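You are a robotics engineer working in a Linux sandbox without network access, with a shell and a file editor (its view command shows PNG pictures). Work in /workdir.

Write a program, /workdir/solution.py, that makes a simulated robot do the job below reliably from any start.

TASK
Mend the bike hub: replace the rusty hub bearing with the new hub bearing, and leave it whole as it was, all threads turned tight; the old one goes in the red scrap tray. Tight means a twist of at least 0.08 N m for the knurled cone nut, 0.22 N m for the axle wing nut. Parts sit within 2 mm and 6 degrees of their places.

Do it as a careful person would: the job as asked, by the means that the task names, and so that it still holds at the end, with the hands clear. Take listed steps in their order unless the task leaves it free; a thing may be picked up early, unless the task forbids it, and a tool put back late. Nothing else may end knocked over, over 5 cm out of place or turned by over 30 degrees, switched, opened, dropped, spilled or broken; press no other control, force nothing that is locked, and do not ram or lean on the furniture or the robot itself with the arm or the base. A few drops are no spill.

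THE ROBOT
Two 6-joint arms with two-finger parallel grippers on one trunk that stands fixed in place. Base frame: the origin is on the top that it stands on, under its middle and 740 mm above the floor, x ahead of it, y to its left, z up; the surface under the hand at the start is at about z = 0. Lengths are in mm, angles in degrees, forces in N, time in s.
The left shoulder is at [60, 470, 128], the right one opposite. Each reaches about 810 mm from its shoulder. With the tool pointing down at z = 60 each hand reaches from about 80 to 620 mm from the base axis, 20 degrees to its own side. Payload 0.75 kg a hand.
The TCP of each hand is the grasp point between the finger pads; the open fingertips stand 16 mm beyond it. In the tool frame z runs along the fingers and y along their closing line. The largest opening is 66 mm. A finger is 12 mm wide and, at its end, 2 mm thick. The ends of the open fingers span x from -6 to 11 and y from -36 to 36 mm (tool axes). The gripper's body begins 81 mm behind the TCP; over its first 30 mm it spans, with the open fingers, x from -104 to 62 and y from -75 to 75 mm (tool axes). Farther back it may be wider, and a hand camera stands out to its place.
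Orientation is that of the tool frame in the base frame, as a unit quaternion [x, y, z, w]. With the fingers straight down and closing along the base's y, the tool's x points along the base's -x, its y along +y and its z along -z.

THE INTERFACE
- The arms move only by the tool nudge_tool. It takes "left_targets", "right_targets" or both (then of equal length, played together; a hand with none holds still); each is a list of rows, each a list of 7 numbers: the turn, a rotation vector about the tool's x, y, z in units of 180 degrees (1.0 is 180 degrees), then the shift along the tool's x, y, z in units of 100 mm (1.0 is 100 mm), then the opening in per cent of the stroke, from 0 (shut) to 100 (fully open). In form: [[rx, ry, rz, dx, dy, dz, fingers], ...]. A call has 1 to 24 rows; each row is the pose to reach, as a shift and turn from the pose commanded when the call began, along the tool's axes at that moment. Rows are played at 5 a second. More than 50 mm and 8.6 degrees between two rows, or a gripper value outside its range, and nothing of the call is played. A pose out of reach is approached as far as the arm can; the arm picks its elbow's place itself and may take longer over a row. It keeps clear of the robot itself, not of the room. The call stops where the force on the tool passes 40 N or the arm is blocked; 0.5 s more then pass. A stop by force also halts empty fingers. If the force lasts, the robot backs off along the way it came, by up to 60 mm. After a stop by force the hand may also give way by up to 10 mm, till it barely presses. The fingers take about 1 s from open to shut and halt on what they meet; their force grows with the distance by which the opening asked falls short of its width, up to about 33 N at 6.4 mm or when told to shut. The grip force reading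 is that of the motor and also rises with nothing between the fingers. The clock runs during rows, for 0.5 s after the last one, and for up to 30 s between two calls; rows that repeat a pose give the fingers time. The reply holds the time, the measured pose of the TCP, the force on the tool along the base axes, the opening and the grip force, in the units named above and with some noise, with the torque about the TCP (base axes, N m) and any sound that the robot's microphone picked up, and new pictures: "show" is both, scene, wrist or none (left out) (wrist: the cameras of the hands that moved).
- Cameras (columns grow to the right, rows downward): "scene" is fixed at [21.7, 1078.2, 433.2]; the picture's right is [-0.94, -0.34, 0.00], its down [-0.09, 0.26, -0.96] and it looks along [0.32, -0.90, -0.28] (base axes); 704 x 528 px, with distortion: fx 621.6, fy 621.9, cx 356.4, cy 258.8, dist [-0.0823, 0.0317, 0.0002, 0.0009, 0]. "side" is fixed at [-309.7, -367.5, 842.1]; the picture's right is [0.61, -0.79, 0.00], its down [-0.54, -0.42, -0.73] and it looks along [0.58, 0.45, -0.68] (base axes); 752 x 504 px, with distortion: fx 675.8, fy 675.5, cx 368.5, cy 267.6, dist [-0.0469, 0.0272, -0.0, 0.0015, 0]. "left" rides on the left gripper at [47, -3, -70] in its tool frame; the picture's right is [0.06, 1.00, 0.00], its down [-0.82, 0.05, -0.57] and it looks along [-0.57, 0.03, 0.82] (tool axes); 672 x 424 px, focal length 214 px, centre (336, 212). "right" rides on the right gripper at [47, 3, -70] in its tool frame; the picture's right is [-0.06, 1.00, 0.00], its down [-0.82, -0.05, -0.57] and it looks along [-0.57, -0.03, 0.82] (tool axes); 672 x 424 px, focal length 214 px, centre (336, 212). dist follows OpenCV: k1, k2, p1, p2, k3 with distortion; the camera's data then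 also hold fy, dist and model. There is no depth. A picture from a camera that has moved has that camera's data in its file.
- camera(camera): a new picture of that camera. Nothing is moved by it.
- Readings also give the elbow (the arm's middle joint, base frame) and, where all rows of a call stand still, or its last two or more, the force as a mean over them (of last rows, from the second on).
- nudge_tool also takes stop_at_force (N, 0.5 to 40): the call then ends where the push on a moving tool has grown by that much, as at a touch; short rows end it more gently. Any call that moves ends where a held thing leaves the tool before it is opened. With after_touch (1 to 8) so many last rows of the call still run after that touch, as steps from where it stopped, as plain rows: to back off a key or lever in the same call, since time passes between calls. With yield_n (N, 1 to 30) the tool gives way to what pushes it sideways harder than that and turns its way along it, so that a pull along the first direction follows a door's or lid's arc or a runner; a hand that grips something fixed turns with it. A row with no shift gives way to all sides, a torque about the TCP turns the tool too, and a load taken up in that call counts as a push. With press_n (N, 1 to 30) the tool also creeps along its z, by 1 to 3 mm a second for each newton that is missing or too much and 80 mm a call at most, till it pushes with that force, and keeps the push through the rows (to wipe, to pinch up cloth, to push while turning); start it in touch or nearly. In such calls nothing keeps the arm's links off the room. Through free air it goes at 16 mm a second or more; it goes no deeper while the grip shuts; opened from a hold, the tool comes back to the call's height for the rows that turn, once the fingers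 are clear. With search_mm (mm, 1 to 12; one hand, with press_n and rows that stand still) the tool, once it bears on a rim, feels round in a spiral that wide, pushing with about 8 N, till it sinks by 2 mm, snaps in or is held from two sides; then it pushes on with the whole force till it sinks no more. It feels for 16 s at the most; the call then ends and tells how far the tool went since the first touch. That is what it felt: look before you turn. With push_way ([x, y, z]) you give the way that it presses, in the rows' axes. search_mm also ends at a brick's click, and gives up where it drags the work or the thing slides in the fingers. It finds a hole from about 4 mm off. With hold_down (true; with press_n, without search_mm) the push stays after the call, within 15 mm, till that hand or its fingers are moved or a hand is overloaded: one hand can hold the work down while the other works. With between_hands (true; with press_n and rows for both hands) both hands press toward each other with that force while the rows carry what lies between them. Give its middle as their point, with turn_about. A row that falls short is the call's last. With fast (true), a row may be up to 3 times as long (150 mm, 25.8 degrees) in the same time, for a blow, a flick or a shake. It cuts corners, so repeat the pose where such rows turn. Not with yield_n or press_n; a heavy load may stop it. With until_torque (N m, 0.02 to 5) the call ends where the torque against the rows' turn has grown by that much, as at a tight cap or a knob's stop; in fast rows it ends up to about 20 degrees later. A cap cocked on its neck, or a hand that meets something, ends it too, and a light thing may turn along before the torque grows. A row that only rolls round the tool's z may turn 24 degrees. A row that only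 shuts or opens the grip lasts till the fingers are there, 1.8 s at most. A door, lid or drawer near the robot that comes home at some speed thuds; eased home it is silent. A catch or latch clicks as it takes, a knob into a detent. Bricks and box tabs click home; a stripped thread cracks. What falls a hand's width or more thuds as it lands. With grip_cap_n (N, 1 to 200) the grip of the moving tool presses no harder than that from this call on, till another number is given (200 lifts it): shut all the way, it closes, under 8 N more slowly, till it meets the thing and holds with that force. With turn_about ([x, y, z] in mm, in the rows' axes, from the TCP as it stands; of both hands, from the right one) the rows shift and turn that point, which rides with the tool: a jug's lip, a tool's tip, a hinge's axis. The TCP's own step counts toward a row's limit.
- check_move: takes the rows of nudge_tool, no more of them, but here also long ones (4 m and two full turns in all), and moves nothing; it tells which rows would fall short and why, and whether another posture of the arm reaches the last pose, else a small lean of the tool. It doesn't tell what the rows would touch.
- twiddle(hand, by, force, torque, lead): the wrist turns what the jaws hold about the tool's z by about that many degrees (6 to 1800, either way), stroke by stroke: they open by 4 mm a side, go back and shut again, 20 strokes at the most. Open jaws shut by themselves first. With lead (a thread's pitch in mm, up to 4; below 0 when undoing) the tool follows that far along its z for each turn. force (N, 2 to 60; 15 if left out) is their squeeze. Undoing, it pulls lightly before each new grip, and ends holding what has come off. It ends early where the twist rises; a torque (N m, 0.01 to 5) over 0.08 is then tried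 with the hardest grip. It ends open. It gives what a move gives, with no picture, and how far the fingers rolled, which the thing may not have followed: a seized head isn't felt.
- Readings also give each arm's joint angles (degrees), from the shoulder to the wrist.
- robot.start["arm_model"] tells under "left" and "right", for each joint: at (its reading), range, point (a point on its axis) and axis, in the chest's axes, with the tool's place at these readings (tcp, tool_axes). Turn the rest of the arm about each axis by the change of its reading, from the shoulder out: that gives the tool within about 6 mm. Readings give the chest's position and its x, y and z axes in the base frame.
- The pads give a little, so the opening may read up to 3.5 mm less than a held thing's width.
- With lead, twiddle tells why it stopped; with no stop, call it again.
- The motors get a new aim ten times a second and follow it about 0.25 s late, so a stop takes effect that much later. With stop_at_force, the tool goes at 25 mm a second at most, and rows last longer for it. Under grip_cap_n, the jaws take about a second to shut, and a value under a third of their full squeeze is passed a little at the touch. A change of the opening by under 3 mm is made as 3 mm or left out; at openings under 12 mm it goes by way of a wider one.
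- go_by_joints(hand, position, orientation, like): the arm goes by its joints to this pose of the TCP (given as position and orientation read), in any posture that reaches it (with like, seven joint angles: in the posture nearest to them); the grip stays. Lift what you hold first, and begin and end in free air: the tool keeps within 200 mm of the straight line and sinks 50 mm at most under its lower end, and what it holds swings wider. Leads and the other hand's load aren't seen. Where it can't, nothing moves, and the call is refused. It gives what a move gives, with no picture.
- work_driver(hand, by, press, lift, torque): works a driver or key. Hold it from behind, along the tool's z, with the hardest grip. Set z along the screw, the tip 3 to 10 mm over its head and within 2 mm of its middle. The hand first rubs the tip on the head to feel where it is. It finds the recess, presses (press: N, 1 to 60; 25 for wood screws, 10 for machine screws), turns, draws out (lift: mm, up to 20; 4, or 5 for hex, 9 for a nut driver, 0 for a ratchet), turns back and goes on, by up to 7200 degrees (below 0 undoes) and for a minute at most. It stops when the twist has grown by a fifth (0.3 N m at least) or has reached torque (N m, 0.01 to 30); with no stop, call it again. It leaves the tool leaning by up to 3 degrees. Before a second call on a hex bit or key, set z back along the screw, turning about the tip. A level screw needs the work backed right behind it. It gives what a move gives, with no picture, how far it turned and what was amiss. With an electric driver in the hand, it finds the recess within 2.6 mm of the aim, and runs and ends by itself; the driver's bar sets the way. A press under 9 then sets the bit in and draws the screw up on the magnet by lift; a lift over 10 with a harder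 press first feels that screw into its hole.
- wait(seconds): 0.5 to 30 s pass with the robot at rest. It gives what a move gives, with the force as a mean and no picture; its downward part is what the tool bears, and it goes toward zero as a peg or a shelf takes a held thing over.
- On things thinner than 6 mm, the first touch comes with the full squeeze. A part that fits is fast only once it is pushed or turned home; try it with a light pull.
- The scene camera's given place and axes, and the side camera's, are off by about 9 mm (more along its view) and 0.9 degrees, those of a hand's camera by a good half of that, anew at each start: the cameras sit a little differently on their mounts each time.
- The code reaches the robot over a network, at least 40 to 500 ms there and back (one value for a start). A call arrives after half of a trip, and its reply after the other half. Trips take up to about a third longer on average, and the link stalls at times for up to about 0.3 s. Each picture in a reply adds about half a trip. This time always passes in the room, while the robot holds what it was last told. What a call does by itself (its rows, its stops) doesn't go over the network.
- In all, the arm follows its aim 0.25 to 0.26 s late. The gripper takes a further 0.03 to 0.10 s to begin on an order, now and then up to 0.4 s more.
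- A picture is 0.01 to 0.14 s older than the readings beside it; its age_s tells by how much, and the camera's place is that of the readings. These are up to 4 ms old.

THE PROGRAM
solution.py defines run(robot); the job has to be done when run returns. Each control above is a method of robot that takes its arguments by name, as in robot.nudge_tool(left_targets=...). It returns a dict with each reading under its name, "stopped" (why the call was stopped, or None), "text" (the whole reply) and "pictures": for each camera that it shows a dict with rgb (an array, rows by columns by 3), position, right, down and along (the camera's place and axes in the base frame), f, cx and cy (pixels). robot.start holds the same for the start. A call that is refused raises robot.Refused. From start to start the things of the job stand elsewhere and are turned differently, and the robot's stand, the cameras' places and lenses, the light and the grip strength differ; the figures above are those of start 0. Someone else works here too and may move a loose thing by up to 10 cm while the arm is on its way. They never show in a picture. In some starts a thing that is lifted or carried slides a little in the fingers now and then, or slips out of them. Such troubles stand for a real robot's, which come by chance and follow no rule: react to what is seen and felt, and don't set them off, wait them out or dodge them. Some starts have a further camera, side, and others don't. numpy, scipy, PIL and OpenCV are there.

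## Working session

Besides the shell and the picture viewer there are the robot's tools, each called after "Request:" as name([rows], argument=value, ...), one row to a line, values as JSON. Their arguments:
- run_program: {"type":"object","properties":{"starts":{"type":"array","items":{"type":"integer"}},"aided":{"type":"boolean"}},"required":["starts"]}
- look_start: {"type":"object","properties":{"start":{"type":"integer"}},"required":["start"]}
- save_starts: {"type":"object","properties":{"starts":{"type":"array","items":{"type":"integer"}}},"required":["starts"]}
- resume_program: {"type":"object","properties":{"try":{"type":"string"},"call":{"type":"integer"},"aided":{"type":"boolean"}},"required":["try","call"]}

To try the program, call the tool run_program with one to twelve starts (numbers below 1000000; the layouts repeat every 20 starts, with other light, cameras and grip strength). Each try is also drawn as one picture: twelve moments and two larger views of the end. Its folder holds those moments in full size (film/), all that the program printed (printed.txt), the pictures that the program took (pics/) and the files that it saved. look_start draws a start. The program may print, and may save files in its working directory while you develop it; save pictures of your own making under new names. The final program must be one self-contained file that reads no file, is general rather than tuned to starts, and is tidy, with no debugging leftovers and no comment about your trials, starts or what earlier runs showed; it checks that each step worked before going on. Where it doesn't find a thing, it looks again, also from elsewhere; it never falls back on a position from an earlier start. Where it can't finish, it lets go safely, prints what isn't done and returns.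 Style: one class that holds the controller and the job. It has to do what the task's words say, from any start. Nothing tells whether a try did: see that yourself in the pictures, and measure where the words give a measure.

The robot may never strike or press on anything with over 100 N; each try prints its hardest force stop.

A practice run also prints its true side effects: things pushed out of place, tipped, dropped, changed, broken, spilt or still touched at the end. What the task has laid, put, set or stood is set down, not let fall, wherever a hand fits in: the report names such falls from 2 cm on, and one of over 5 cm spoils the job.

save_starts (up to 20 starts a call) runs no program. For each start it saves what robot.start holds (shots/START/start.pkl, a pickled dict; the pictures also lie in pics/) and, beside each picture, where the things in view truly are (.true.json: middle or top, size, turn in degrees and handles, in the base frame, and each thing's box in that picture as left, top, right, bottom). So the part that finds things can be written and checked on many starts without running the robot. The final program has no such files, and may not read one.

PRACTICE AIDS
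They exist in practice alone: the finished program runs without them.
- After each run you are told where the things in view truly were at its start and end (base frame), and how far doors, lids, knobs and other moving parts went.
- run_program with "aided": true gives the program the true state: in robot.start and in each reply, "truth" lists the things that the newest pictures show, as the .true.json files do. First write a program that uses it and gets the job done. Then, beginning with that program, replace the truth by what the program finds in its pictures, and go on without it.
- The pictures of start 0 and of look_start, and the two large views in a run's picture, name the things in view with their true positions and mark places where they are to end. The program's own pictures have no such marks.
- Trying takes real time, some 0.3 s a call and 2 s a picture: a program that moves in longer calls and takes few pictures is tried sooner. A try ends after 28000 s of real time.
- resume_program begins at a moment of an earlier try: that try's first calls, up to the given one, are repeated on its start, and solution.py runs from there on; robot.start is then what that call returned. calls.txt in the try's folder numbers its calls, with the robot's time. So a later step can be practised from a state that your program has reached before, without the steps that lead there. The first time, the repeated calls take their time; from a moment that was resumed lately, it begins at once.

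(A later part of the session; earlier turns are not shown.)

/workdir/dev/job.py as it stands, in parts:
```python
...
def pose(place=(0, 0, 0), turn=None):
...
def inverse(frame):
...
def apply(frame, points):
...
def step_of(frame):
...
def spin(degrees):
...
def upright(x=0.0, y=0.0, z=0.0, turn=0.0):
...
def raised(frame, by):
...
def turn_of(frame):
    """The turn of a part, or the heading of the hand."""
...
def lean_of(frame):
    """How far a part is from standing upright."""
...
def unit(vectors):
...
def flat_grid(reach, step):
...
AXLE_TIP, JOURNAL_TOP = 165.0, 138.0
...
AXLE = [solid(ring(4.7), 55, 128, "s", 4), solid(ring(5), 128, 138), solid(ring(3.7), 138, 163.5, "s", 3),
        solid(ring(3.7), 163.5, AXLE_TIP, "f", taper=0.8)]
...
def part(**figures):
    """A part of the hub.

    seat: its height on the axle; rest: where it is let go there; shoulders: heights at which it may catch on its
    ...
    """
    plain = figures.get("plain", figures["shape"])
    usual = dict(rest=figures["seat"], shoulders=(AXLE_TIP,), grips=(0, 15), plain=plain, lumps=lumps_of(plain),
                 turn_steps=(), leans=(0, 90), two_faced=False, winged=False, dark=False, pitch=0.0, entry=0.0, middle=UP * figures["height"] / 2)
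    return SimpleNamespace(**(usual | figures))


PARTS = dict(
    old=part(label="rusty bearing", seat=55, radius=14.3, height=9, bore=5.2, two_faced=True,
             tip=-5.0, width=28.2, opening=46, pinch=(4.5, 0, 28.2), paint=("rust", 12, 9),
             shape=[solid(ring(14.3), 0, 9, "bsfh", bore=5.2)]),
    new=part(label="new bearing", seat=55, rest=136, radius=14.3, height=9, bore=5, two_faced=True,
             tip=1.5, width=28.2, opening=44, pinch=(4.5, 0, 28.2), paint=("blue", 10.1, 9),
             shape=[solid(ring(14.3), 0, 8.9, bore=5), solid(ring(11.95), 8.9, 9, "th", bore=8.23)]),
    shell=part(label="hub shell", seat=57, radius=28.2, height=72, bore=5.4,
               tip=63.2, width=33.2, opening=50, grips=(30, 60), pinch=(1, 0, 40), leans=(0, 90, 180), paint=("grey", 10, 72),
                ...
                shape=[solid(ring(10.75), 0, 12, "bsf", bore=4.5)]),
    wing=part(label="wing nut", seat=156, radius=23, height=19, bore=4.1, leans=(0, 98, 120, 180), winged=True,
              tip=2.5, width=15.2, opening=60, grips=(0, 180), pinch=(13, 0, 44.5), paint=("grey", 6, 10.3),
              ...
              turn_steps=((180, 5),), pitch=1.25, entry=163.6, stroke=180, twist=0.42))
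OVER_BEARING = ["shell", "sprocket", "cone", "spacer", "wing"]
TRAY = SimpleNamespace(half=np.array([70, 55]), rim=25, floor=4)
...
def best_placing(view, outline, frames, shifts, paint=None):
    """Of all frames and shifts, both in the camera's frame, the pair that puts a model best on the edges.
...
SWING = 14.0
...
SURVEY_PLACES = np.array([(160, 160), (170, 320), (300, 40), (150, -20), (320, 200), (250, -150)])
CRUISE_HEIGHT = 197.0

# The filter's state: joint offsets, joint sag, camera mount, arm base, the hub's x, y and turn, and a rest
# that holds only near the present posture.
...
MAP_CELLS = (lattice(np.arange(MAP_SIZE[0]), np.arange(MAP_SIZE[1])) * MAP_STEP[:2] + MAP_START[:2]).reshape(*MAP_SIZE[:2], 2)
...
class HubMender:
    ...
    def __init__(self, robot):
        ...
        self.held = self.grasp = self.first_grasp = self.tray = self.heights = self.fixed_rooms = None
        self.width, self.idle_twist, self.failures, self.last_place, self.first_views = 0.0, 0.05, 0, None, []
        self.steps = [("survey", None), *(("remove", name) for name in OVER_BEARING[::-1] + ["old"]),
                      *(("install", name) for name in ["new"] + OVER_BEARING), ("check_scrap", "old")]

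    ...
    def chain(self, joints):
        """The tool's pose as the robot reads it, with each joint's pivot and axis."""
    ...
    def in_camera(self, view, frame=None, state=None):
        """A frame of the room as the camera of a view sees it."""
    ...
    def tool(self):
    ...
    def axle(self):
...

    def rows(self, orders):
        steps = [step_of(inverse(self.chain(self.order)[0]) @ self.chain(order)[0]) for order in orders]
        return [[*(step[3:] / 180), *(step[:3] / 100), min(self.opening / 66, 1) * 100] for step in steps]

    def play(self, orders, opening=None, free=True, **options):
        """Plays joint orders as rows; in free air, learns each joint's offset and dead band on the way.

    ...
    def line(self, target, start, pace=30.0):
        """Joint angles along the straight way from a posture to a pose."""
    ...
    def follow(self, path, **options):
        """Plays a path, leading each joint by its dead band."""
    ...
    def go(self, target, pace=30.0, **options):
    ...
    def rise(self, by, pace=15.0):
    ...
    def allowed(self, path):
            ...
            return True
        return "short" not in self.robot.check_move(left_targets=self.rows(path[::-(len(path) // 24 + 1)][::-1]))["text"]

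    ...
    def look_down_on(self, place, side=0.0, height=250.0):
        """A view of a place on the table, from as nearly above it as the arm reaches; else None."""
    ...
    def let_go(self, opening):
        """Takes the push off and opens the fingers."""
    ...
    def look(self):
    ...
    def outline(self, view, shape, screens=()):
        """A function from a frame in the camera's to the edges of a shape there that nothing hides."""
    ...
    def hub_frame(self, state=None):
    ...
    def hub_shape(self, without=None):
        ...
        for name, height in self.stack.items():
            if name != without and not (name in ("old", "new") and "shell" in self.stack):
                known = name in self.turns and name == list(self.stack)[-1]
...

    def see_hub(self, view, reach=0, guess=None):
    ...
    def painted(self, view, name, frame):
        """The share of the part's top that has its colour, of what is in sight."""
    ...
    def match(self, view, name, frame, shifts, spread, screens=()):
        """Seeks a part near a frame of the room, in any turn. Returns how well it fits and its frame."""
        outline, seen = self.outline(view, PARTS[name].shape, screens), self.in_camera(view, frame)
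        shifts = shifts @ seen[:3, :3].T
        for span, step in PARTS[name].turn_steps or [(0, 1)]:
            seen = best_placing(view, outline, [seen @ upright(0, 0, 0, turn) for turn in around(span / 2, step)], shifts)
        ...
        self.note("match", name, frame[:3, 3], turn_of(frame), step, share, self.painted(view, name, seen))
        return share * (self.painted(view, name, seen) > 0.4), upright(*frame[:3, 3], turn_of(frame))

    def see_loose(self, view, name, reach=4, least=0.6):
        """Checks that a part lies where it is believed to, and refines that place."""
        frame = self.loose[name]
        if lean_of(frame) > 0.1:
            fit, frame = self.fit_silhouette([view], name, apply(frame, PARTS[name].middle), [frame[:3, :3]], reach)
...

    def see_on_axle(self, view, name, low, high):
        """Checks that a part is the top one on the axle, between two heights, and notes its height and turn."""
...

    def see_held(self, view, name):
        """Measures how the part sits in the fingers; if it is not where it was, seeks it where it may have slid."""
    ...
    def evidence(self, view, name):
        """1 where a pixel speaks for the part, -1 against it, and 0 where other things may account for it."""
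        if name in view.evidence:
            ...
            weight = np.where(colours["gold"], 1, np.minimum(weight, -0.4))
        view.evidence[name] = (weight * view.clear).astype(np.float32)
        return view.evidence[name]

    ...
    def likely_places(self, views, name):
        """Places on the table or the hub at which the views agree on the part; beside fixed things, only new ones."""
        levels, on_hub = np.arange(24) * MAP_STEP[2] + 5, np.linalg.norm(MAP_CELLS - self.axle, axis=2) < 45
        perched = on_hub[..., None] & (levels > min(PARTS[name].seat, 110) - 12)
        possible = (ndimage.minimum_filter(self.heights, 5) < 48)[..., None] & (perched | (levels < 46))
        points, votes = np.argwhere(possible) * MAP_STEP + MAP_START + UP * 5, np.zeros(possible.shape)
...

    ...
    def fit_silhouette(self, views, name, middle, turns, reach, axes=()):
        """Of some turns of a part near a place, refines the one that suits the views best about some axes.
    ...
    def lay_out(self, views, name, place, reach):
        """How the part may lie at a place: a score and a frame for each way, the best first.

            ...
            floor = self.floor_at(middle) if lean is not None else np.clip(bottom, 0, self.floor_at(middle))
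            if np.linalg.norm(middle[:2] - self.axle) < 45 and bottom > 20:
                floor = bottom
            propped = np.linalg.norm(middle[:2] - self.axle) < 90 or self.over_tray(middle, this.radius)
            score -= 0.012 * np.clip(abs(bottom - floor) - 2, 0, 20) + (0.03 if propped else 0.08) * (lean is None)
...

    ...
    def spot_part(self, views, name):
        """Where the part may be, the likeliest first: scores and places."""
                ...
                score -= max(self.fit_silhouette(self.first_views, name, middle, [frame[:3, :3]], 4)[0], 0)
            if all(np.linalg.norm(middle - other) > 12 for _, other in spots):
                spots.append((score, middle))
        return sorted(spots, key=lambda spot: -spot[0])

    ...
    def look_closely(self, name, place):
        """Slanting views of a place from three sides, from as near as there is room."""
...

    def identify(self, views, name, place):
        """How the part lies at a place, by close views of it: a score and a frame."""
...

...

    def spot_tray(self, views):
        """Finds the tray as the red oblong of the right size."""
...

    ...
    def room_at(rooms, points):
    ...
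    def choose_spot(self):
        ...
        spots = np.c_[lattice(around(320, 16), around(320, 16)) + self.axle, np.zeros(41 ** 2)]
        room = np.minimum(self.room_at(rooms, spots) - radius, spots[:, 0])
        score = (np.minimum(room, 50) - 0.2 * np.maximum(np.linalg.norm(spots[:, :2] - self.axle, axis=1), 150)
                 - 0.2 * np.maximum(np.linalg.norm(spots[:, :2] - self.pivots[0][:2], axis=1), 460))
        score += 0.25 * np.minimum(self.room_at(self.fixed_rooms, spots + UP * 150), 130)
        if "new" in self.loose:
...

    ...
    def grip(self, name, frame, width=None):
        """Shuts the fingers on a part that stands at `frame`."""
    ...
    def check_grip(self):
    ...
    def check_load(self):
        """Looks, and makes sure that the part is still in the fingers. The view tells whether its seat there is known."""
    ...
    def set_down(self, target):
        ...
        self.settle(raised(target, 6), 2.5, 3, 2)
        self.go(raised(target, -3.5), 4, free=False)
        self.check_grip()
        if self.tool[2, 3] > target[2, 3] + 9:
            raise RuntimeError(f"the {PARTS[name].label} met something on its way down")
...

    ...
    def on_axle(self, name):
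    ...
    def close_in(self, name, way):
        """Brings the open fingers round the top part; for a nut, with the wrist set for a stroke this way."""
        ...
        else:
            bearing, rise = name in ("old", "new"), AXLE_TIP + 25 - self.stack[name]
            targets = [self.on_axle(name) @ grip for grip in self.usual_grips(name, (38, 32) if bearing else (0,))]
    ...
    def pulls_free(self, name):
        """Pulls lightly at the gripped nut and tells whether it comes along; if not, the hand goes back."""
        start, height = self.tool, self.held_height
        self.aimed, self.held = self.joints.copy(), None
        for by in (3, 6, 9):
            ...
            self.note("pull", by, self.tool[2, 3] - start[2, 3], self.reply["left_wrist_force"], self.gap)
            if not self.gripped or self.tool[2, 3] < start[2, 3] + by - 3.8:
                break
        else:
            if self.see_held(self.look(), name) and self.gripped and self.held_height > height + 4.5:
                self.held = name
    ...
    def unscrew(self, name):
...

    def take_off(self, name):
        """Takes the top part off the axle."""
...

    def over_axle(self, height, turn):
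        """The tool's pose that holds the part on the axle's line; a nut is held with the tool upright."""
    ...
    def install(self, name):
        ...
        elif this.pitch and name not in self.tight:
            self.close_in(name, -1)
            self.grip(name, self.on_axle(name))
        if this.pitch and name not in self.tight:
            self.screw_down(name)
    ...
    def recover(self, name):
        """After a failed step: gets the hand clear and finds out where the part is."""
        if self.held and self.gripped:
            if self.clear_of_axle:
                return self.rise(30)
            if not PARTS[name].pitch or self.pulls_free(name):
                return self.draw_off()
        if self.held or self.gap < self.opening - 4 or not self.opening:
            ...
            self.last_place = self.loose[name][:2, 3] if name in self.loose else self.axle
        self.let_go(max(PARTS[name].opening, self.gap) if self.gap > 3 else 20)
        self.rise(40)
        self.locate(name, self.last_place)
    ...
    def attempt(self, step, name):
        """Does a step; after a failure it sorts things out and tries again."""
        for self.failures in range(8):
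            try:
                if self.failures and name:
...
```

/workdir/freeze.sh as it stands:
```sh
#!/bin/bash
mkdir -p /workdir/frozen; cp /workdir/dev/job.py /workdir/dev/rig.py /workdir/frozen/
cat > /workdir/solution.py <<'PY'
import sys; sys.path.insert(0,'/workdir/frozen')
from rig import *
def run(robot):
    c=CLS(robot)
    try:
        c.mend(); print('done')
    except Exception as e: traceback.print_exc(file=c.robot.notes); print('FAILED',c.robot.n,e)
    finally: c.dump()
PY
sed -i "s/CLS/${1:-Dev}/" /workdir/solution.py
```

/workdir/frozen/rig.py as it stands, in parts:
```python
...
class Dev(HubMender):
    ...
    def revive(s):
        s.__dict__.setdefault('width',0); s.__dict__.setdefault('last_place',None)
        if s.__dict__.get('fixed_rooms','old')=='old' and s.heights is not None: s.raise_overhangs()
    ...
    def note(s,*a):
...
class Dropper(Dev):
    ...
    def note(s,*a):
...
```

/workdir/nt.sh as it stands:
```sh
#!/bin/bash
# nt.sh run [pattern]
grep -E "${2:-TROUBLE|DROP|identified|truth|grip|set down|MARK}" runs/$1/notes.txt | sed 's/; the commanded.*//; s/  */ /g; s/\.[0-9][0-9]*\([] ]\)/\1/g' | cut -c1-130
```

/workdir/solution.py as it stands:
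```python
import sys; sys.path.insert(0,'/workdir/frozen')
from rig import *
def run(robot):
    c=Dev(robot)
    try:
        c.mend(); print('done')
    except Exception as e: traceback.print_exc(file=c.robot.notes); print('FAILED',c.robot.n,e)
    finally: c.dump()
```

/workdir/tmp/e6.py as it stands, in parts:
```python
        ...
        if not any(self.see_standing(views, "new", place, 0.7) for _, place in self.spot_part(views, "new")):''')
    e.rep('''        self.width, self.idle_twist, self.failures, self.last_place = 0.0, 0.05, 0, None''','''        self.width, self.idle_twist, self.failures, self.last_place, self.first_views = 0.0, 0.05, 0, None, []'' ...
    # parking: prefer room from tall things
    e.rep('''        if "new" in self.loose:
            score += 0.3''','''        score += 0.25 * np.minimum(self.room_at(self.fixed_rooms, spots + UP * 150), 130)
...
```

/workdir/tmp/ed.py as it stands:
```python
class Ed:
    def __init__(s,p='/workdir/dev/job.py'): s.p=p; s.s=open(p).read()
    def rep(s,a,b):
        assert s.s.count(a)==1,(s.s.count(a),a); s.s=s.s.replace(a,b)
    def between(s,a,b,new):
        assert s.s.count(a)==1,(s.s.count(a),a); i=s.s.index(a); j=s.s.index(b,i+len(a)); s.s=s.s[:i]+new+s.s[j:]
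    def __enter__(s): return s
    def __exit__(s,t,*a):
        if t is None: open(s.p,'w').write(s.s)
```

View /workdir/tmp/a.png

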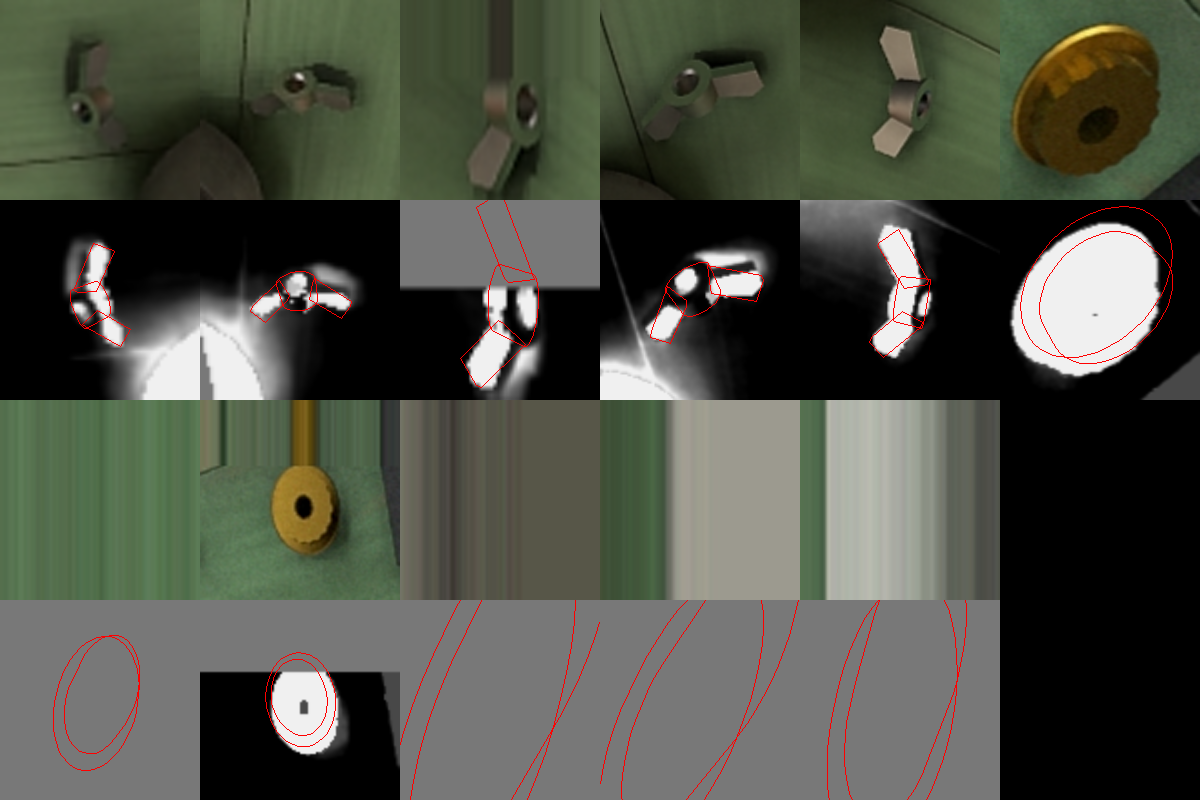

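```bash
cd /workdir; cp dev/job.py tmp/job_041.py; cat > tmp/e10.py <<'EOF'
import sys; sys.path.insert(0,'/workdir/tmp')
from ed import Ed
with Ed() as e:
    # rows: continuous rotation vectors
    e.rep('''        steps = [step_of(inverse(self.chain(self.order)[0]) @ self.chain(order)[0]) for order in orders]
        return [[''','''        steps = [step_of(inverse(self.chain(self.order)[0]) @ self.chain(order)[0]) for order in orders]
        for last, step in zip(steps, steps[1:]) if unwrapped else ():
            if np.linalg.norm(step[3:] - last[3:]) > 200:
                step[3:] -= 360 * unit(step[3:])
        return [[''')
    e.rep("def rows(self, orders):","def rows(self, orders, unwrapped=False):")
    e.rep('''        return "short" not in self.robot.check_move(left_targets=self.rows(path[::-(len(path) // 24 + 1)][::-1]))["text"]''',
          '''        rows = self.rows(path[::-(len(path) // 24 + 1)][::-1], unwrapped=True)
        return "short" not in self.robot.check_move(left_targets=rows)["text"]''')
    # bulk
    e.rep('''        view.evidence[name] = (weight * view.clear).astype(np.float32)
''','''        girth = 1.3 * this.girth * view.f / max(inverse(self.in_camera(view))[2, 3] - 130, 70)
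        core = cv2.distanceTransform((weight > -0.5).astype(np.uint8), cv2.DIST_L2, 3) > girth
        bulky = cv2.distanceTransform((~core).astype(np.uint8), cv2.DIST_L2, 3) < girth + 2
        view.evidence[name] = (np.minimum(weight, ~bulky | known) * view.clear).astype(np.float32)
''')
    e.rep('''"""1 where a pixel speaks for the part, -1 against it, and 0 where other things may account for it."""''',
          '''"""1 where a pixel speaks for the part, -1 against it, and 0 where known or bulkier things account for it."""''')
    e.rep('''two_faced=False, winged=False,''','''girth=figures["radius"], two_faced=False, winged=False,''')
    e.rep('''radius=23, height=19, bore=4.1,''','''radius=23, girth=11, height=19, bore=4.1,''')
    e.rep('''radius=28.2, height=72, bore=5.4,''','''radius=28.2, girth=34, height=72, bore=5.4,''')
    # reach and perches
    e.rep('''np.linalg.norm(MAP_CELLS - self.axle, axis=2) < 45
''','''np.linalg.norm(MAP_CELLS - self.axle, axis=2) < 36
        open_ground = (ndimage.minimum_filter(self.heights, 5) < 48) & (np.linalg.norm(MAP_CELLS - self.pivots[0][:2], axis=2) < REACH)
''')
    e.rep('''(ndimage.minimum_filter(self.heights, 5) < 48)[..., None] & (perched''','''open_ground[..., None] & (perched''')
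    e.rep("CRUISE_HEIGHT = 197.0\n","CRUISE_HEIGHT = 197.0\nREACH = 740.0\n")
    e.rep('''            if np.linalg.norm(middle[:2] - self.axle) < 45 and bottom > 20:
                floor = bottom
''','''            if np.linalg.norm(middle[:2] - self.axle) < 33 and bottom > 20:
                floor = min(bottom, AXLE_TIP)
''')
    e.rep('''            if all(np.linalg.norm(middle - other) > 12 for _, other in spots):
''','''            if np.linalg.norm(middle - self.pivots[0]) < REACH and all(np.linalg.norm(middle - other) > 12 for _, other in spots):
''')
    # edges for leaning parts
    e.rep('''        return share * (self.painted(view, name, seen) > 0.4), upright(*frame[:3, 3], turn_of(frame))
''','''        return share * (self.painted(view, name, seen) > 0.4), frame if leaning else upright(*frame[:3, 3], turn_of(frame))
''')
    e.rep('''        shifts = shifts @ seen[:3, :3].T
        for span''','''        shifts, leaning = shifts @ seen[:3, :3].T, lean_of(frame) > 0.1
        for span''')
    e.between('''        frame = self.loose[name]
        if lean_of(frame) > 0.1:''','''    def see_on_axle(''','''        frame, fit = self.loose[name], 0
        if lean_of(frame) < 40:
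            fit, seen = self.match(view, name, frame, flat_grid(reach, 0.8), (2, 2, 1, 0.3, 0.3))
        if fit <= least and lean_of(frame) > 0.1:
            least = 0.15
            fit, seen = self.fit_silhouette([view], name, apply(frame, PARTS[name].middle), [frame[:3, :3]], reach)
        if fit > least:
            self.loose[name] = seen
        return fit > least

''')
    e.between('''    def identify(self, views, name, place):''','''    def spot_tray(''','''    def match_askew(self, view, name, middle):
        """Seeks a part that hangs askew round the axle by its edges. Returns how well it fits and its frame."""
        this, room, screens = PARTS[name], self.in_camera(view), [(AXLE, self.in_camera(view, self.hub_frame()))]
        frames = [room @ pose(middle - turn @ this.middle, turn @ spin(by))
                  for turn in turns_at(this, (14, 28), 10) for by in (0, 5.6, 11.2, 16.9)]
        guess = best_placing(view, self.outline(view, this.shape, screens), frames, flat_grid(9, 1) @ room[:3, :3].T)
        return self.match(view, name, inverse(room) @ guess, flat_grid(0, 1), (3, 3, 3, 5, 5), screens)

    def identify(self, views, name, place):
        """How the part lies at a place, by close views of it: a score and a frame."""
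        this, fits = PARTS[name], self.lay_out(views, name, place, 18)
        score, frame = next(fit for fit in fits if lean_of(fit[1]) < 0.1)
        by_edges = [[self.match(view, name, frame, flat_grid(5, 1), (2, 2, 1, 0.3, 0.3)) for view in views]]
        if name == "sprocket" and place[2] > 100:
            by_edges.append([self.match_askew(view, name, np.r_[self.axle, 130]) for view in views[:3]])
        for edges in by_edges:
            share, best = max(edges, key=lambda fit: fit[0])
            agreed = [share for share, other in edges if np.linalg.norm((other - best)[:2, 3]) < 4]
            if share > 0.6:
                fits.append((score + 0.5 * max(np.mean(sorted(agreed + [0])[-2:]) - 0.55, 0.01), best))
            self.note("edges", np.array([share for share, _ in edges]), np.array([lean_of(other) for _, other in edges]), np.array([other[:3, 3] - best[:3, 3] for _, other in edges]).ravel())
        return max(fits, key=lambda fit: fit[0])

    def doubt(self, place):
        """How much less a place counts for having been tried in vain."""
        return 0.1 * sum(np.linalg.norm(place[:2] - other) < 25 for other in self.doubted)

    def find_part(self, name, near):
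        """Seeks a part, however it lies: first near a place, then all over the table."""
        self.loose.pop(name, None)
        merit, best, aside = -np.inf, None, 35 * (self.failures % 3 - 1)
        for places, sides in (([near], (-110, 0, 110)), (SURVEY_PLACES, (-80, 80))):
            views = list(filter(None, [self.look_down_on(place, side + aside) for place in places for side in sides]))
            spots = sorted(self.spot_part(views, name) if views else [], key=lambda spot: self.doubt(spot[1]) - spot[0])
            for promise, place in spots[:3]:
                if promise < max(0.1, merit - 0.15) or (best is not None and np.linalg.norm(place - middle) < 15):
                    continue
                close = self.look_closely(name, place)
                score, frame = self.identify(close + views * (len(close) < 2), name, place)
                self.note("identified", name, apply(frame, PARTS[name].middle), lean_of(frame), promise, score)
                score = min(score, promise + 0.3) + 0.1 * (frame[2, 3] > 100)
                if score > 0.2 and score - self.doubt(place) > merit:
                    merit, best, middle = score - self.doubt(place), frame, apply(frame, PARTS[name].middle)
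            if merit > 0.32:
                break
        if best is None:
            raise RuntimeError(f"the {PARTS[name].label} was not found")
        self.loose[name] = best

''')
    e.rep('''        self.let_go(max(PARTS[name].opening, self.gap) if self.gap > 3 else 20)
''','''        if name in self.loose:
            self.doubted.append(self.loose[name][:2, 3])
        self.let_go(max(PARTS[name].opening, self.gap) if self.gap > 3 else 20)
''')
    e.rep('''        """Does a step; after a failure it sorts things out and tries again."""
''','''        """Does a step; after a failure it sorts things out and tries again."""
        self.doubted = []
''')
    e.rep('''self.last_place, self.first_views = 0.0, 0.05, 0, None, []
''','''self.last_place = 0.0, 0.05, 0, None
        self.first_views, self.doubted = [], []
''')
    # parking and setting down
    e.rep('''                 - 0.2 * np.maximum(np.linalg.norm(spots[:, :2] - self.pivots[0][:2], axis=1), 460))
''','''                 - 0.2 * np.maximum(out, 460) + 0.5 * np.minimum(out, 290))
''')
    e.rep('''        room = np.minimum(self.room_at(rooms, spots) - radius, spots[:, 0])
''','''        room = np.minimum(self.room_at(rooms, spots) - radius, spots[:, 0])
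        out = np.linalg.norm(spots[:, :2] - self.pivots[0][:2], axis=1)
''')
    e.rep('''        self.go(raised(target, -3.5), 4, free=False)
        self.check_grip()
''','''        for depth in (0.5, 2.5, 4.5):
            self.go(raised(target, -depth), 3, free=False)
            self.check_grip()
            if self.reply["left_wrist_force"][2] > 10:
                break
''')
    # pulling
    e.rep('''        start, height = self.tool, self.held_height
''','''        start, height, gap = self.tool, self.held_height, self.gap
''')
    e.rep('''            if not self.gripped or self.tool[2, 3] < start[2, 3] + by - 3.8:''','''            if self.gap < gap - 1.2 or self.tool[2, 3] < start[2, 3] + by - 3.8:''')
    e.rep('''self.see_held(self.look(), name) and self.gripped and self.held_height''','''self.see_held(self.look(), name) and self.gap > gap - 1.2 and self.held_height''')
    # bearings in strokes
    e.between('''    def take_off(self, name):''','''    def over_axle(''','''    def take_hold(self, name, way=+1):
        self.close_in(name, way)
        self.grip(name, self.on_axle(name))

    def take_off(self, name):
        """Takes the top part off the axle. A bearing creeps out of the fingers, so it is gripped anew on its way."""
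        self.take_hold(name)
        for stop in (90, 122) if name in BEARINGS else ():
            if self.stack[name] < stop - 12:
                self.held = name
                self.twist_up(stop)
                self.let_go(PARTS[name].opening)
                self.rise(30)
                height = self.see_on_axle(self.look(), name, stop - 16, stop + 8)
                if height is None:
                    raise RuntimeError(f"the {PARTS[name].label} has not come up")
                self.stack[name] = height
                self.take_hold(name)
        if PARTS[name].pitch:
            self.unscrew(name)
        self.held = name
        del self.stack[name]
        self.draw_off()

    def twist_up(self, goal):
        """Works a tight bearing up its journal, twisting it to and fro so that a light pull will do."""
        start, foot, height, climb = self.tool, upright(*self.axle), 9.0, 8.0
        self.aimed = self.joints.copy()
        for _ in range(40):
            if self.held_height > goal - 3:
                return
            climb = min(climb, goal - self.held_height)
            path = [self.aimed]
            for step in range(1, 17):
                turn = SWING * (0, 0.5, 1, 0.5, 0, -0.5, -1, -0.5)[step % 8]
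                path += self.line(foot @ upright(z=height + climb * step / 16, turn=turn) @ inverse(foot) @ start, path[-1])[-1:]
            self.follow(path[1:], free=False)
            self.check_grip()
            pull, risen = -self.reply["left_wrist_force"][2], self.tool[2, 3] - start[2, 3]
            self.note("twist", risen, height + climb, climb, self.reply["left_wrist_force"])
            height = min(height + climb, risen + 14)
            climb = np.clip(climb * (1.5 if pull < 11 else 0.7 if pull > 16 else 1), 4, 24)
        raise RuntimeError(f"the {PARTS[self.held].label} is stuck")

    def draw_off(self):
        """Draws the held part up the axle and off."""
        if self.held in BEARINGS:
            self.twist_up(JOURNAL_TOP + 6)
        self.aimed = self.joints.copy()
        self.go(pose((*self.axle, AXLE_TIP + 25) - self.tool[:3, :3] @ self.grasp[:3, 3], self.tool[:3, :3]), 8, free=False)
        self.note("lifted", self.held_height, self.reply["left_wrist_force"], self.gap)
        self.see_hub(self.check_load())

''')
    e.rep('''            self.close_in(name, -1)
            self.grip(name, self.on_axle(name))
''','''            self.take_hold(name, -1)
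''')
    e.rep('''OVER_BEARING = [''','''BEARINGS = ["old", "new"]
OVER_BEARING = [''')
    e.rep('''name in ("old", "new") and "shell" in self.stack''','''name in BEARINGS and "shell" in self.stack''')
    e.rep('''bearing, rise = name in ("old", "new"),''','''bearing, rise = name in BEARINGS,''')
    e.rep('''        if self.held and self.gripped:
            if self.clear_of_axle:
                return self.rise(30)
            if not PARTS[name].pitch or self.pulls_free(name):
''','''        if self.held and self.gripped:
            if self.clear_of_axle:
                return self.rise(30)
            if name not in BEARINGS and (not PARTS[name].pitch or self.pulls_free(name)):
''')
EOF
python3 tmp/e10.py; sed -i "s/s.__dict__.setdefault('width',0);/s.__dict__.setdefault('width',0); s.__dict__.setdefault('doubted',[]);/" dev/rig.py; OMP_NUM_THREADS=1 OPENBLAS_NUM_THREADS=1 python3 tmp/t_drop.py all | cut -c1-150
```

```text
start10 cone      true [299, 152, 14] t153 | far(3) rank 0 0.62 false 0.00 3s | close(3) 0.42 lean 144 err [1, 0, 1]
start15 cone      true [259, 88, 14] t151 | far(3) rank 0 0.59 false 0.00 3s | close(3) 0.50 lean 153 err [0, 0, -1]
start18 cone      true [365, 159, 8] t0 | far(3) rank 0 0.49 false 0.00 2s | close(3) 0.88 lean 0 err [-1, 2, 0]
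start4  cone      true [196, 230, 8] t0 | far(3) rank 0 0.59 false 0.00 3s | close(3) 0.76 lean 0 err [1, 0, 1]
start7  cone      true [207, 149, 143] t0 | far(3) rank 0 0.54 false 0.00 3s | close(3) 0.69 lean 0 err [0, 0, 0]
start9  cone      true [254, 82, 8] t0 | far(3) rank 0 0.67 false 0.00 3s | close(3) 0.85 lean 0 err [3, 2, -1]
start4  new       true [244, 56, 5] t0 | far(3) rank 0 0.64 false 0.15 2s | close(3) 0.77 lean 0 err [0, 0, -1]
start9  new       true [100, 132, 5] t180 | far(3) rank 0 0.67 false 0.18 2s | close(3) 0.74 lean 0 err [0, -3, 0]
start4  old       true [145, 112, 5] t180 | far(3) rank 0 0.65 false 0.08 2s | close(3) 0.84 lean 0 err [-2, 0, 0]
start4  shell     true [205, -175, 37] t123 | far(3) rank 0 0.28 false 0.10 4s | close(1) 0.38 lean 131 err [-2, 0, -3]
start9  shell     true [472, -327, 28] t90 | far(3) rank - 0.00 false 0.11 3s |
start1  spacer    true [-1, 156, 6] t180 | far(3) rank 0 0.58 false 0.16 2s | close(2) 0.76 lean 0 err [-1, -2, 1]
start10 spacer    true [43, 358, 11] t90 | far(3) rank - 0.00 false 0.42 2s | close(1) 0.28 lean 90 err [6, -3, 0]
start15 spacer    true [252, 124, 6] t0 | far(3) rank 0 0.43 false 0.24 2s | close(3) 0.75 lean 0 err [1, 1, 0]
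start18 spacer    true [480, 120, 6] t0 | far(3) rank - 0.00 false 0.34 2s | close(2) 0.72 lean 0 err [-2, 3, 0]
start4  spacer    true [234, 256, 11] t90 | far(3) rank 0 0.48 false 0.32 2s | close(3) 0.54 lean 90 err [1, 0, 0]
start7  spacer    true [184, 255, 6] t0 | far(3) rank 0 0.48 false 0.26 2s | close(3) 0.66 lean 0 err [0, 0, 0]
start9  spacer    true [14, -194, 11] t90 | far(3) rank - 0.00 false 0.17 2s | close(1) 0.55 lean 90 err [8, 2, 0]
start10 sprocket  true [250, 147, 129] t26 | far(3) rank 0 0.13 false 0.05 3s | close(3) 0.34 lean 26 err [0, -1, 1]
start15 sprocket  true [202, 52, 131] t29 | far(3) rank 1 0.22 false 0.25 3s | close(3) 0.35 lean 29 err [-1, 0, -1]
start18 sprocket  true [261, 102, 130] t23 | far(3) rank 0 0.24 false 0.15 3s | close(3) 0.35 lean 23 err [-1, 2, 1]
start4  sprocket  true [-57, 290, 6] t180 | far(3) rank 0 0.36 false 0.12 3s | close(2) 0.41 lean 180 err [1, 1, 0]
start9  sprocket  true [111, 264, 6] t0 | far(3) rank 0 0.47 false 0.18 3s | close(3) 0.57 lean 0 err [-3, -5, 2]
start1  wing      true [273, 184, 10] t0 | far(3) rank 0 0.47 false 0.10 5s | close(3) 0.55 lean 0 err [0, -1, 0]
start10 wing      true [189, 209, 7] t120 | far(3) rank - 0.00 false 0.09 6s | close(3) 0.40 lean 120 err [1, 2, 0]
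start12 wing      true [165, 54, 10] t0 | far(3) rank 0 0.58 false 0.26 4s | close(3) 0.60 lean 0 err [1, 0, -1]
start15 wing      true [282, 53, 7] t120 | far(3) rank 0 0.39 false 0.04 4s | close(3) 0.46 lean 120 err [1, 1, 0]
start18 wing      true [495, -56, 7] t120 | far(3) rank 0 0.28 false 0.12 5s | close(1) 0.37 lean 49 err [-10, 15, 6]
start4  wing      true [131, 174, 7] t98 | far(3) rank 0 0.58 false 0.00 5s | close(3) 0.49 lean 98 err [-1, -1, 1]
start7  wing      true [53, 59, 7] t98 | far(3) rank 0 0.43 false 0.15 4s | close(2) 0.36 lean 98 err [1, 1, 1]
start9  wing      true [190, 183, 10] t0 | far(3) rank 0 0.37 false 0.10 5s | close(3) 0.51 lean 0 err [-1, 0, 0]
```

```bash
cd /workdir; cat > tmp/e11.py <<'EOF'
import sys; sys.path.insert(0,'/workdir/tmp')
from ed import Ed
with Ed() as e:
    e.rep('''            if name not in BEARINGS and (not PARTS[name].pitch or self.pulls_free(name)):
''','''            on_journal = name in BEARINGS and self.held_height < JOURNAL_TOP - 4
            if not on_journal and (not PARTS[name].pitch or self.pulls_free(name)):
''')
EOF
python3 tmp/e11.py; ./freeze.sh Dev
```

```text
(no output)
```

Request:
run_program(starts=[111,101,102])

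```text
start 111: the program ran to its end; ended at 1068 s after 696 calls; force stops 0; side effects: none; picture: runs/042_start111/film.png
truly, at the start (base frame, mm): new hub bearing middle [185.0, 236.0, 5.0], turned -177.0 degrees; flanged hub shell middle [160.0, 150.0, 93.0], turned -90.0 degrees; three-lug sprocket middle [160.0, 150.0, 123.0], turned -90.0 degrees; axle spacer middle [160.0, 150.0, 150.0], turned -90.0 degrees; knurled cone nut middle [160.0, 150.0, 137.0], turned -90.0 degrees; axle wing nut middle [160.0, 150.0, 166.0], turned -90.0 degrees; scrap top [187.0, -24.0, 4.0], turned 84.0 degrees; bike hub leaflet middle [339.0, 347.0, 133.0], turned -94.0 degrees; chain oil bottle middle [580.0, -390.0, 80.0], turned -106.0 degrees
truly, at the end (base frame, mm): new hub bearing middle [160.0, 150.0, 60.0], turned -100.0 degrees; flanged hub shell middle [160.0, 150.0, 93.0], turned 136.0 degrees; three-lug sprocket middle [159.0, 149.0, 123.0], turned -105.0 degrees; axle spacer middle [160.0, 150.0, 150.0], turned -74.0 degrees; knurled cone nut middle [160.0, 150.0, 137.0], turned -24.0 degrees; axle wing nut middle [160.0, 150.0, 166.0], turned 45.0 degrees; rusty hub bearing middle [188.0, -18.0, 9.0], turned -62.0 degrees; scrap top [187.0, -17.0, 4.0], turned 84.0 degrees; red scrap tray middle [187.0, -17.0, 13.0], turned 84.0 degrees; chain oil bottle middle [580.0, -390.0, 80.0], turned -106.0 degrees; bike hub leaflet middle [339.0, 347.0, 133.0], turned -94.0 degrees
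The hub is mended, both nuts are tight and the rusty bearing is in the tray.
done

start 101: the program ran to its end; ended at 902 s after 550 calls; force stops 0; side effects: none; picture: runs/042_start101/film.png
truly, at the start (base frame, mm): new hub bearing middle [220.0, 123.0, 5.0], turned -85.0 degrees; flanged hub shell middle [160.0, 150.0, 93.0], turned -90.0 degrees; three-lug sprocket middle [160.0, 150.0, 123.0], turned -90.0 degrees; axle spacer middle [160.0, 150.0, 150.0], turned -90.0 degrees; knurled cone nut middle [160.0, 150.0, 137.0], turned -90.0 degrees; axle wing nut middle [160.0, 150.0, 166.0], turned -90.0 degrees; scrap top [176.0, -57.0, 4.0], turned -31.0 degrees; bike hub leaflet middle [341.0, 518.0, 133.0], turned -97.0 degrees; chain oil bottle middle [580.0, -390.0, 80.0], turned -106.0 degrees
truly, at the end (base frame, mm): new hub bearing middle [160.0, 150.0, 60.0], turned 6.0 degrees; flanged hub shell middle [160.0, 150.0, 93.0], turned -88.0 degrees; three-lug sprocket middle [161.0, 149.0, 123.0], turned -84.0 degrees; axle spacer middle [160.0, 150.0, 150.0], turned -90.0 degrees; knurled cone nut middle [160.0, 150.0, 137.0], turned -138.0 degrees; axle wing nut middle [160.0, 150.0, 166.0], turned 41.0 degrees; rusty hub bearing middle [176.0, -51.0, 9.0], turned 179.0 degrees; scrap top [175.0, -56.0, 4.0], turned -31.0 degrees; red scrap tray middle [175.0, -56.0, 13.0], turned -31.0 degrees; chain oil bottle middle [580.0, -390.0, 80.0], turned -106.0 degrees
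The hub is mended, both nuts are tight and the rusty bearing is in the tray.
done

start 102: the program ran to its end; ended at 996 s after 665 calls; force stops 0; side effects: none; picture: runs/042_start102/film.png
truly, at the start (base frame, mm): new hub bearing middle [96.0, -90.0, 5.0], turned 58.0 degrees; flanged hub shell middle [110.0, 50.0, 93.0], turned -90.0 degrees; three-lug sprocket middle [110.0, 50.0, 123.0], turned -90.0 degrees; axle spacer middle [110.0, 50.0, 150.0], turned -90.0 degrees; knurled cone nut middle [110.0, 50.0, 137.0], turned -90.0 degrees; axle wing nut middle [110.0, 50.0, 166.0], turned -90.0 degrees; scrap top [105.0, -240.0, 4.0], turned -90.0 degrees; bike hub leaflet middle [366.0, 323.0, 133.0], turned -107.0 degrees; chain oil bottle middle [530.0, -490.0, 80.0], turned -106.0 degrees; axle grease tin middle [550.0, -370.0, 40.0], turned -107.0 degrees; red scrap tray middle [105.0, -240.0, 13.0], turned -90.0 degrees
truly, at the end (base frame, mm): new hub bearing middle [110.0, 50.0, 60.0], turned 42.0 degrees; flanged hub shell middle [110.0, 50.0, 93.0], turned -89.0 degrees; three-lug sprocket middle [109.0, 50.0, 123.0], turned 31.0 degrees; axle spacer middle [110.0, 50.0, 150.0], turned -94.0 degrees; knurled cone nut middle [110.0, 50.0, 137.0], turned -36.0 degrees; axle wing nut middle [110.0, 50.0, 166.0], turned -141.0 degrees; rusty hub bearing middle [107.0, -232.0, 9.0], turned -120.0 degrees; scrap top [105.0, -240.0, 4.0], turned -90.0 degrees; red scrap tray middle [105.0, -240.0, 13.0], turned -90.0 degrees; chain oil bottle middle [530.0, -490.0, 80.0], turned -106.0 degrees; axle grease tin middle [550.0, -370.0, 40.0], turned -107.0 degrees
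The hub is mended, both nuts are tight and the rusty bearing is in the tray.
done
```

```bash
cd /workdir; for s in 111 101 102; do echo == $s; ./nt.sh 042_start$s 'TROUBLE|identified|set down'; grep -c check_move runs/042_start$s/trace.txt; grep check_move runs/042_start$s/trace.txt | grep -c "joint 6"; done; sed -n '/MARK remove old/,/MARK install new/p' runs/042_start111/notes.txt | grep -E "twist|TROUBLE|grip|set down|match old|held|scrap|tray" | sed 's/  */ /g' | cut -c1-105 | head -44
```

```text
== 111
[101] set down wing [ 51 166. 2] 0 [-0.5, 4.2, 14]
[129] set down spacer [324 54 -1] 0 [2.6, -2.5, 9]
[195] set down cone [322 -26 -4] 0 [6.2, -11.6, 10]
[216] set down sprocket [ 67 261 1] 0 [0.1, 2.5, 18]
[234] set down shell [66 87 -0] 0 [0.1, 1.4, 11]
[289] set down old [189 -22 7] 0 [-1.0, -3.1, 6]
[314] identified old [189 -17 8] 0 0 0.65
[408] TROUBLE cone the cone nut has shifted in the fingers
[433] set down cone [322 -24 0] 0 [5.2, -10.3, 12]
[556] TROUBLE spacer the spacer does not go on
76
0
== 101
[95] set down wing [ 55 162 1] 0 [-1.1, -0.8, 12]
[113] set down spacer [343 176 0] 0 [-1.0, 0.7, 11]
[164] set down cone [311 81 -0] 0 [-0.3, 2.0, 11]
[181] set down sprocket [438 161 -0] 0 [2.5, -2.2, 11]
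[196] set down shell [278 226 0] 0 [2.5, -3.0, 10]
[250] set down old [183 -57 6] 0 [-0.8, 2.1, 6]
[325] TROUBLE cone the cone nut is not where it was
[342] identified cone [376 130 8] 0 0 0.84
19
0
== 102
[122] set down wing [ 60 178 0] 0 [0.4, -0.1, 10]
[145] set down spacer [221 18 -0] 0 [0.3, -1.3, 9]
[205] set down cone [220 -60 -1] 0 [0.0, -1.3, 9]
[228] set down sprocket [316 -11 -1] 0 [-0.2, 1.0, 8]
[251] set down shell [141 195 0] 0 [0.9, -1.3, 10]
[308] set down old [ 104 -234 6] 3 [0.7, -4.8, 4]
[369] TROUBLE sprocket the sprocket is not where it was
[403] identified sprocket [345 -76 5] 0 0 0.60
73
0
[241] tray [190.4 -22.04] [138.11 109.45] 84.29
[242] grip old -30.00 38.00 28.07
[245] match old [162.14 150.02 56.17] -0.00 [-0.61 0.63 1.17 -0.01 -0. -0. ] 0.86 0.88
[250] twist 13.21 17.00 8.00 [5.2, 1.8, -13.6]
[251] twist 21.49 25.00 8.00 [4.7, 1.4, -13.0]
[252] twist 29.19 33.00 8.00 [3.4, 3.0, -13.0]
[253] twist 35.09 38.84 5.84 [4.3, 1.5, -12.0]
[256] match old [161.14 150.8 86.1 ] 0.00 [-0.36 0.68 0.1 -0. 0.03 -0. ] 0.88 0.88
[256] grip old -30.00 38.00 29.26
[258] match old [161.32 150.81 86.27] -0.00 [-0.18 -0.32 0.17 0.02 0.07 0. ] 0.82 0.88
[263] twist 10.86 17.00 8.00 [3.7, 5.6, -14.3]
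[264] twist 18.01 25.00 8.00 [6.0, 2.8, -12.9]
[265] twist 25.99 33.00 8.00 [5.3, 1.8, -16.2]
[266] twist 32.61 38.60 5.60 [3.9, 1.9, -12.7]
[267] twist 37.05 41.94 3.34 [4.5, 5.9, -11.0]
[270] match old [161.42 151.52 120.08] -0.00 [-0.17 0.01 0.08 0.02 0.04 -0. ] 0.87 0.88
[270] grip old -30.00 38.00 29.17
[272] match old [161.47 151.39 120.07] -0.00 [-0.12 -0.12 -0.01 -0.01 0.05 -0. ] 0.87 0.88
[277] twist 9.38 17.00 8.00 [6.0, -1.5, -18.4]
[278] twist 23.97 22.60 5.60 [2.2, 7.2, -2.8]
[280] held old [ 5.36 -0.41 13.32] [ 0.28 -0.64 -1.5 0.06 0.84 0. ] 0.81 28.10
[280] held wide [ 2.66 -0.14 17.76] [ 4.62 -2.86 -3.33 -1.34 -1. -0. ] 0.88
[281] scrap [186.26 -21.68 24.19] -0.22 13.10
[284] held old [ 5.63 -0.34 12.75] [-0.16 -0.3 -1.21 0.54 0.69 -0. ] 0.75 28.10
[289] set down old [189.64 -22.42 7.48] 0.65 [-1.0, -3.1, 6.8]
[292] match old [187.83 -17.19 10.01] 29.63 [ 0.21 -0.16 -0.31 0.02 0.03 0. ] 0.24 0.38
[314] match old [191.8 -16.96 4.67] 0.00 [-0.08 -0.17 0.67 0.03 -0. -0. ] 0.94 1.00
[314] match old [189.83 -15.73 3.9 ] 0.00 [-0.05 0.06 -0.1 -0.02 0.01 0. ] 0.88 1.00
[314] match old [189.5 -17.45 3.75] 0.00 [ 0.62 0.35 -0.25 0.02 -0.02 0. ] 0.97 1.00
```

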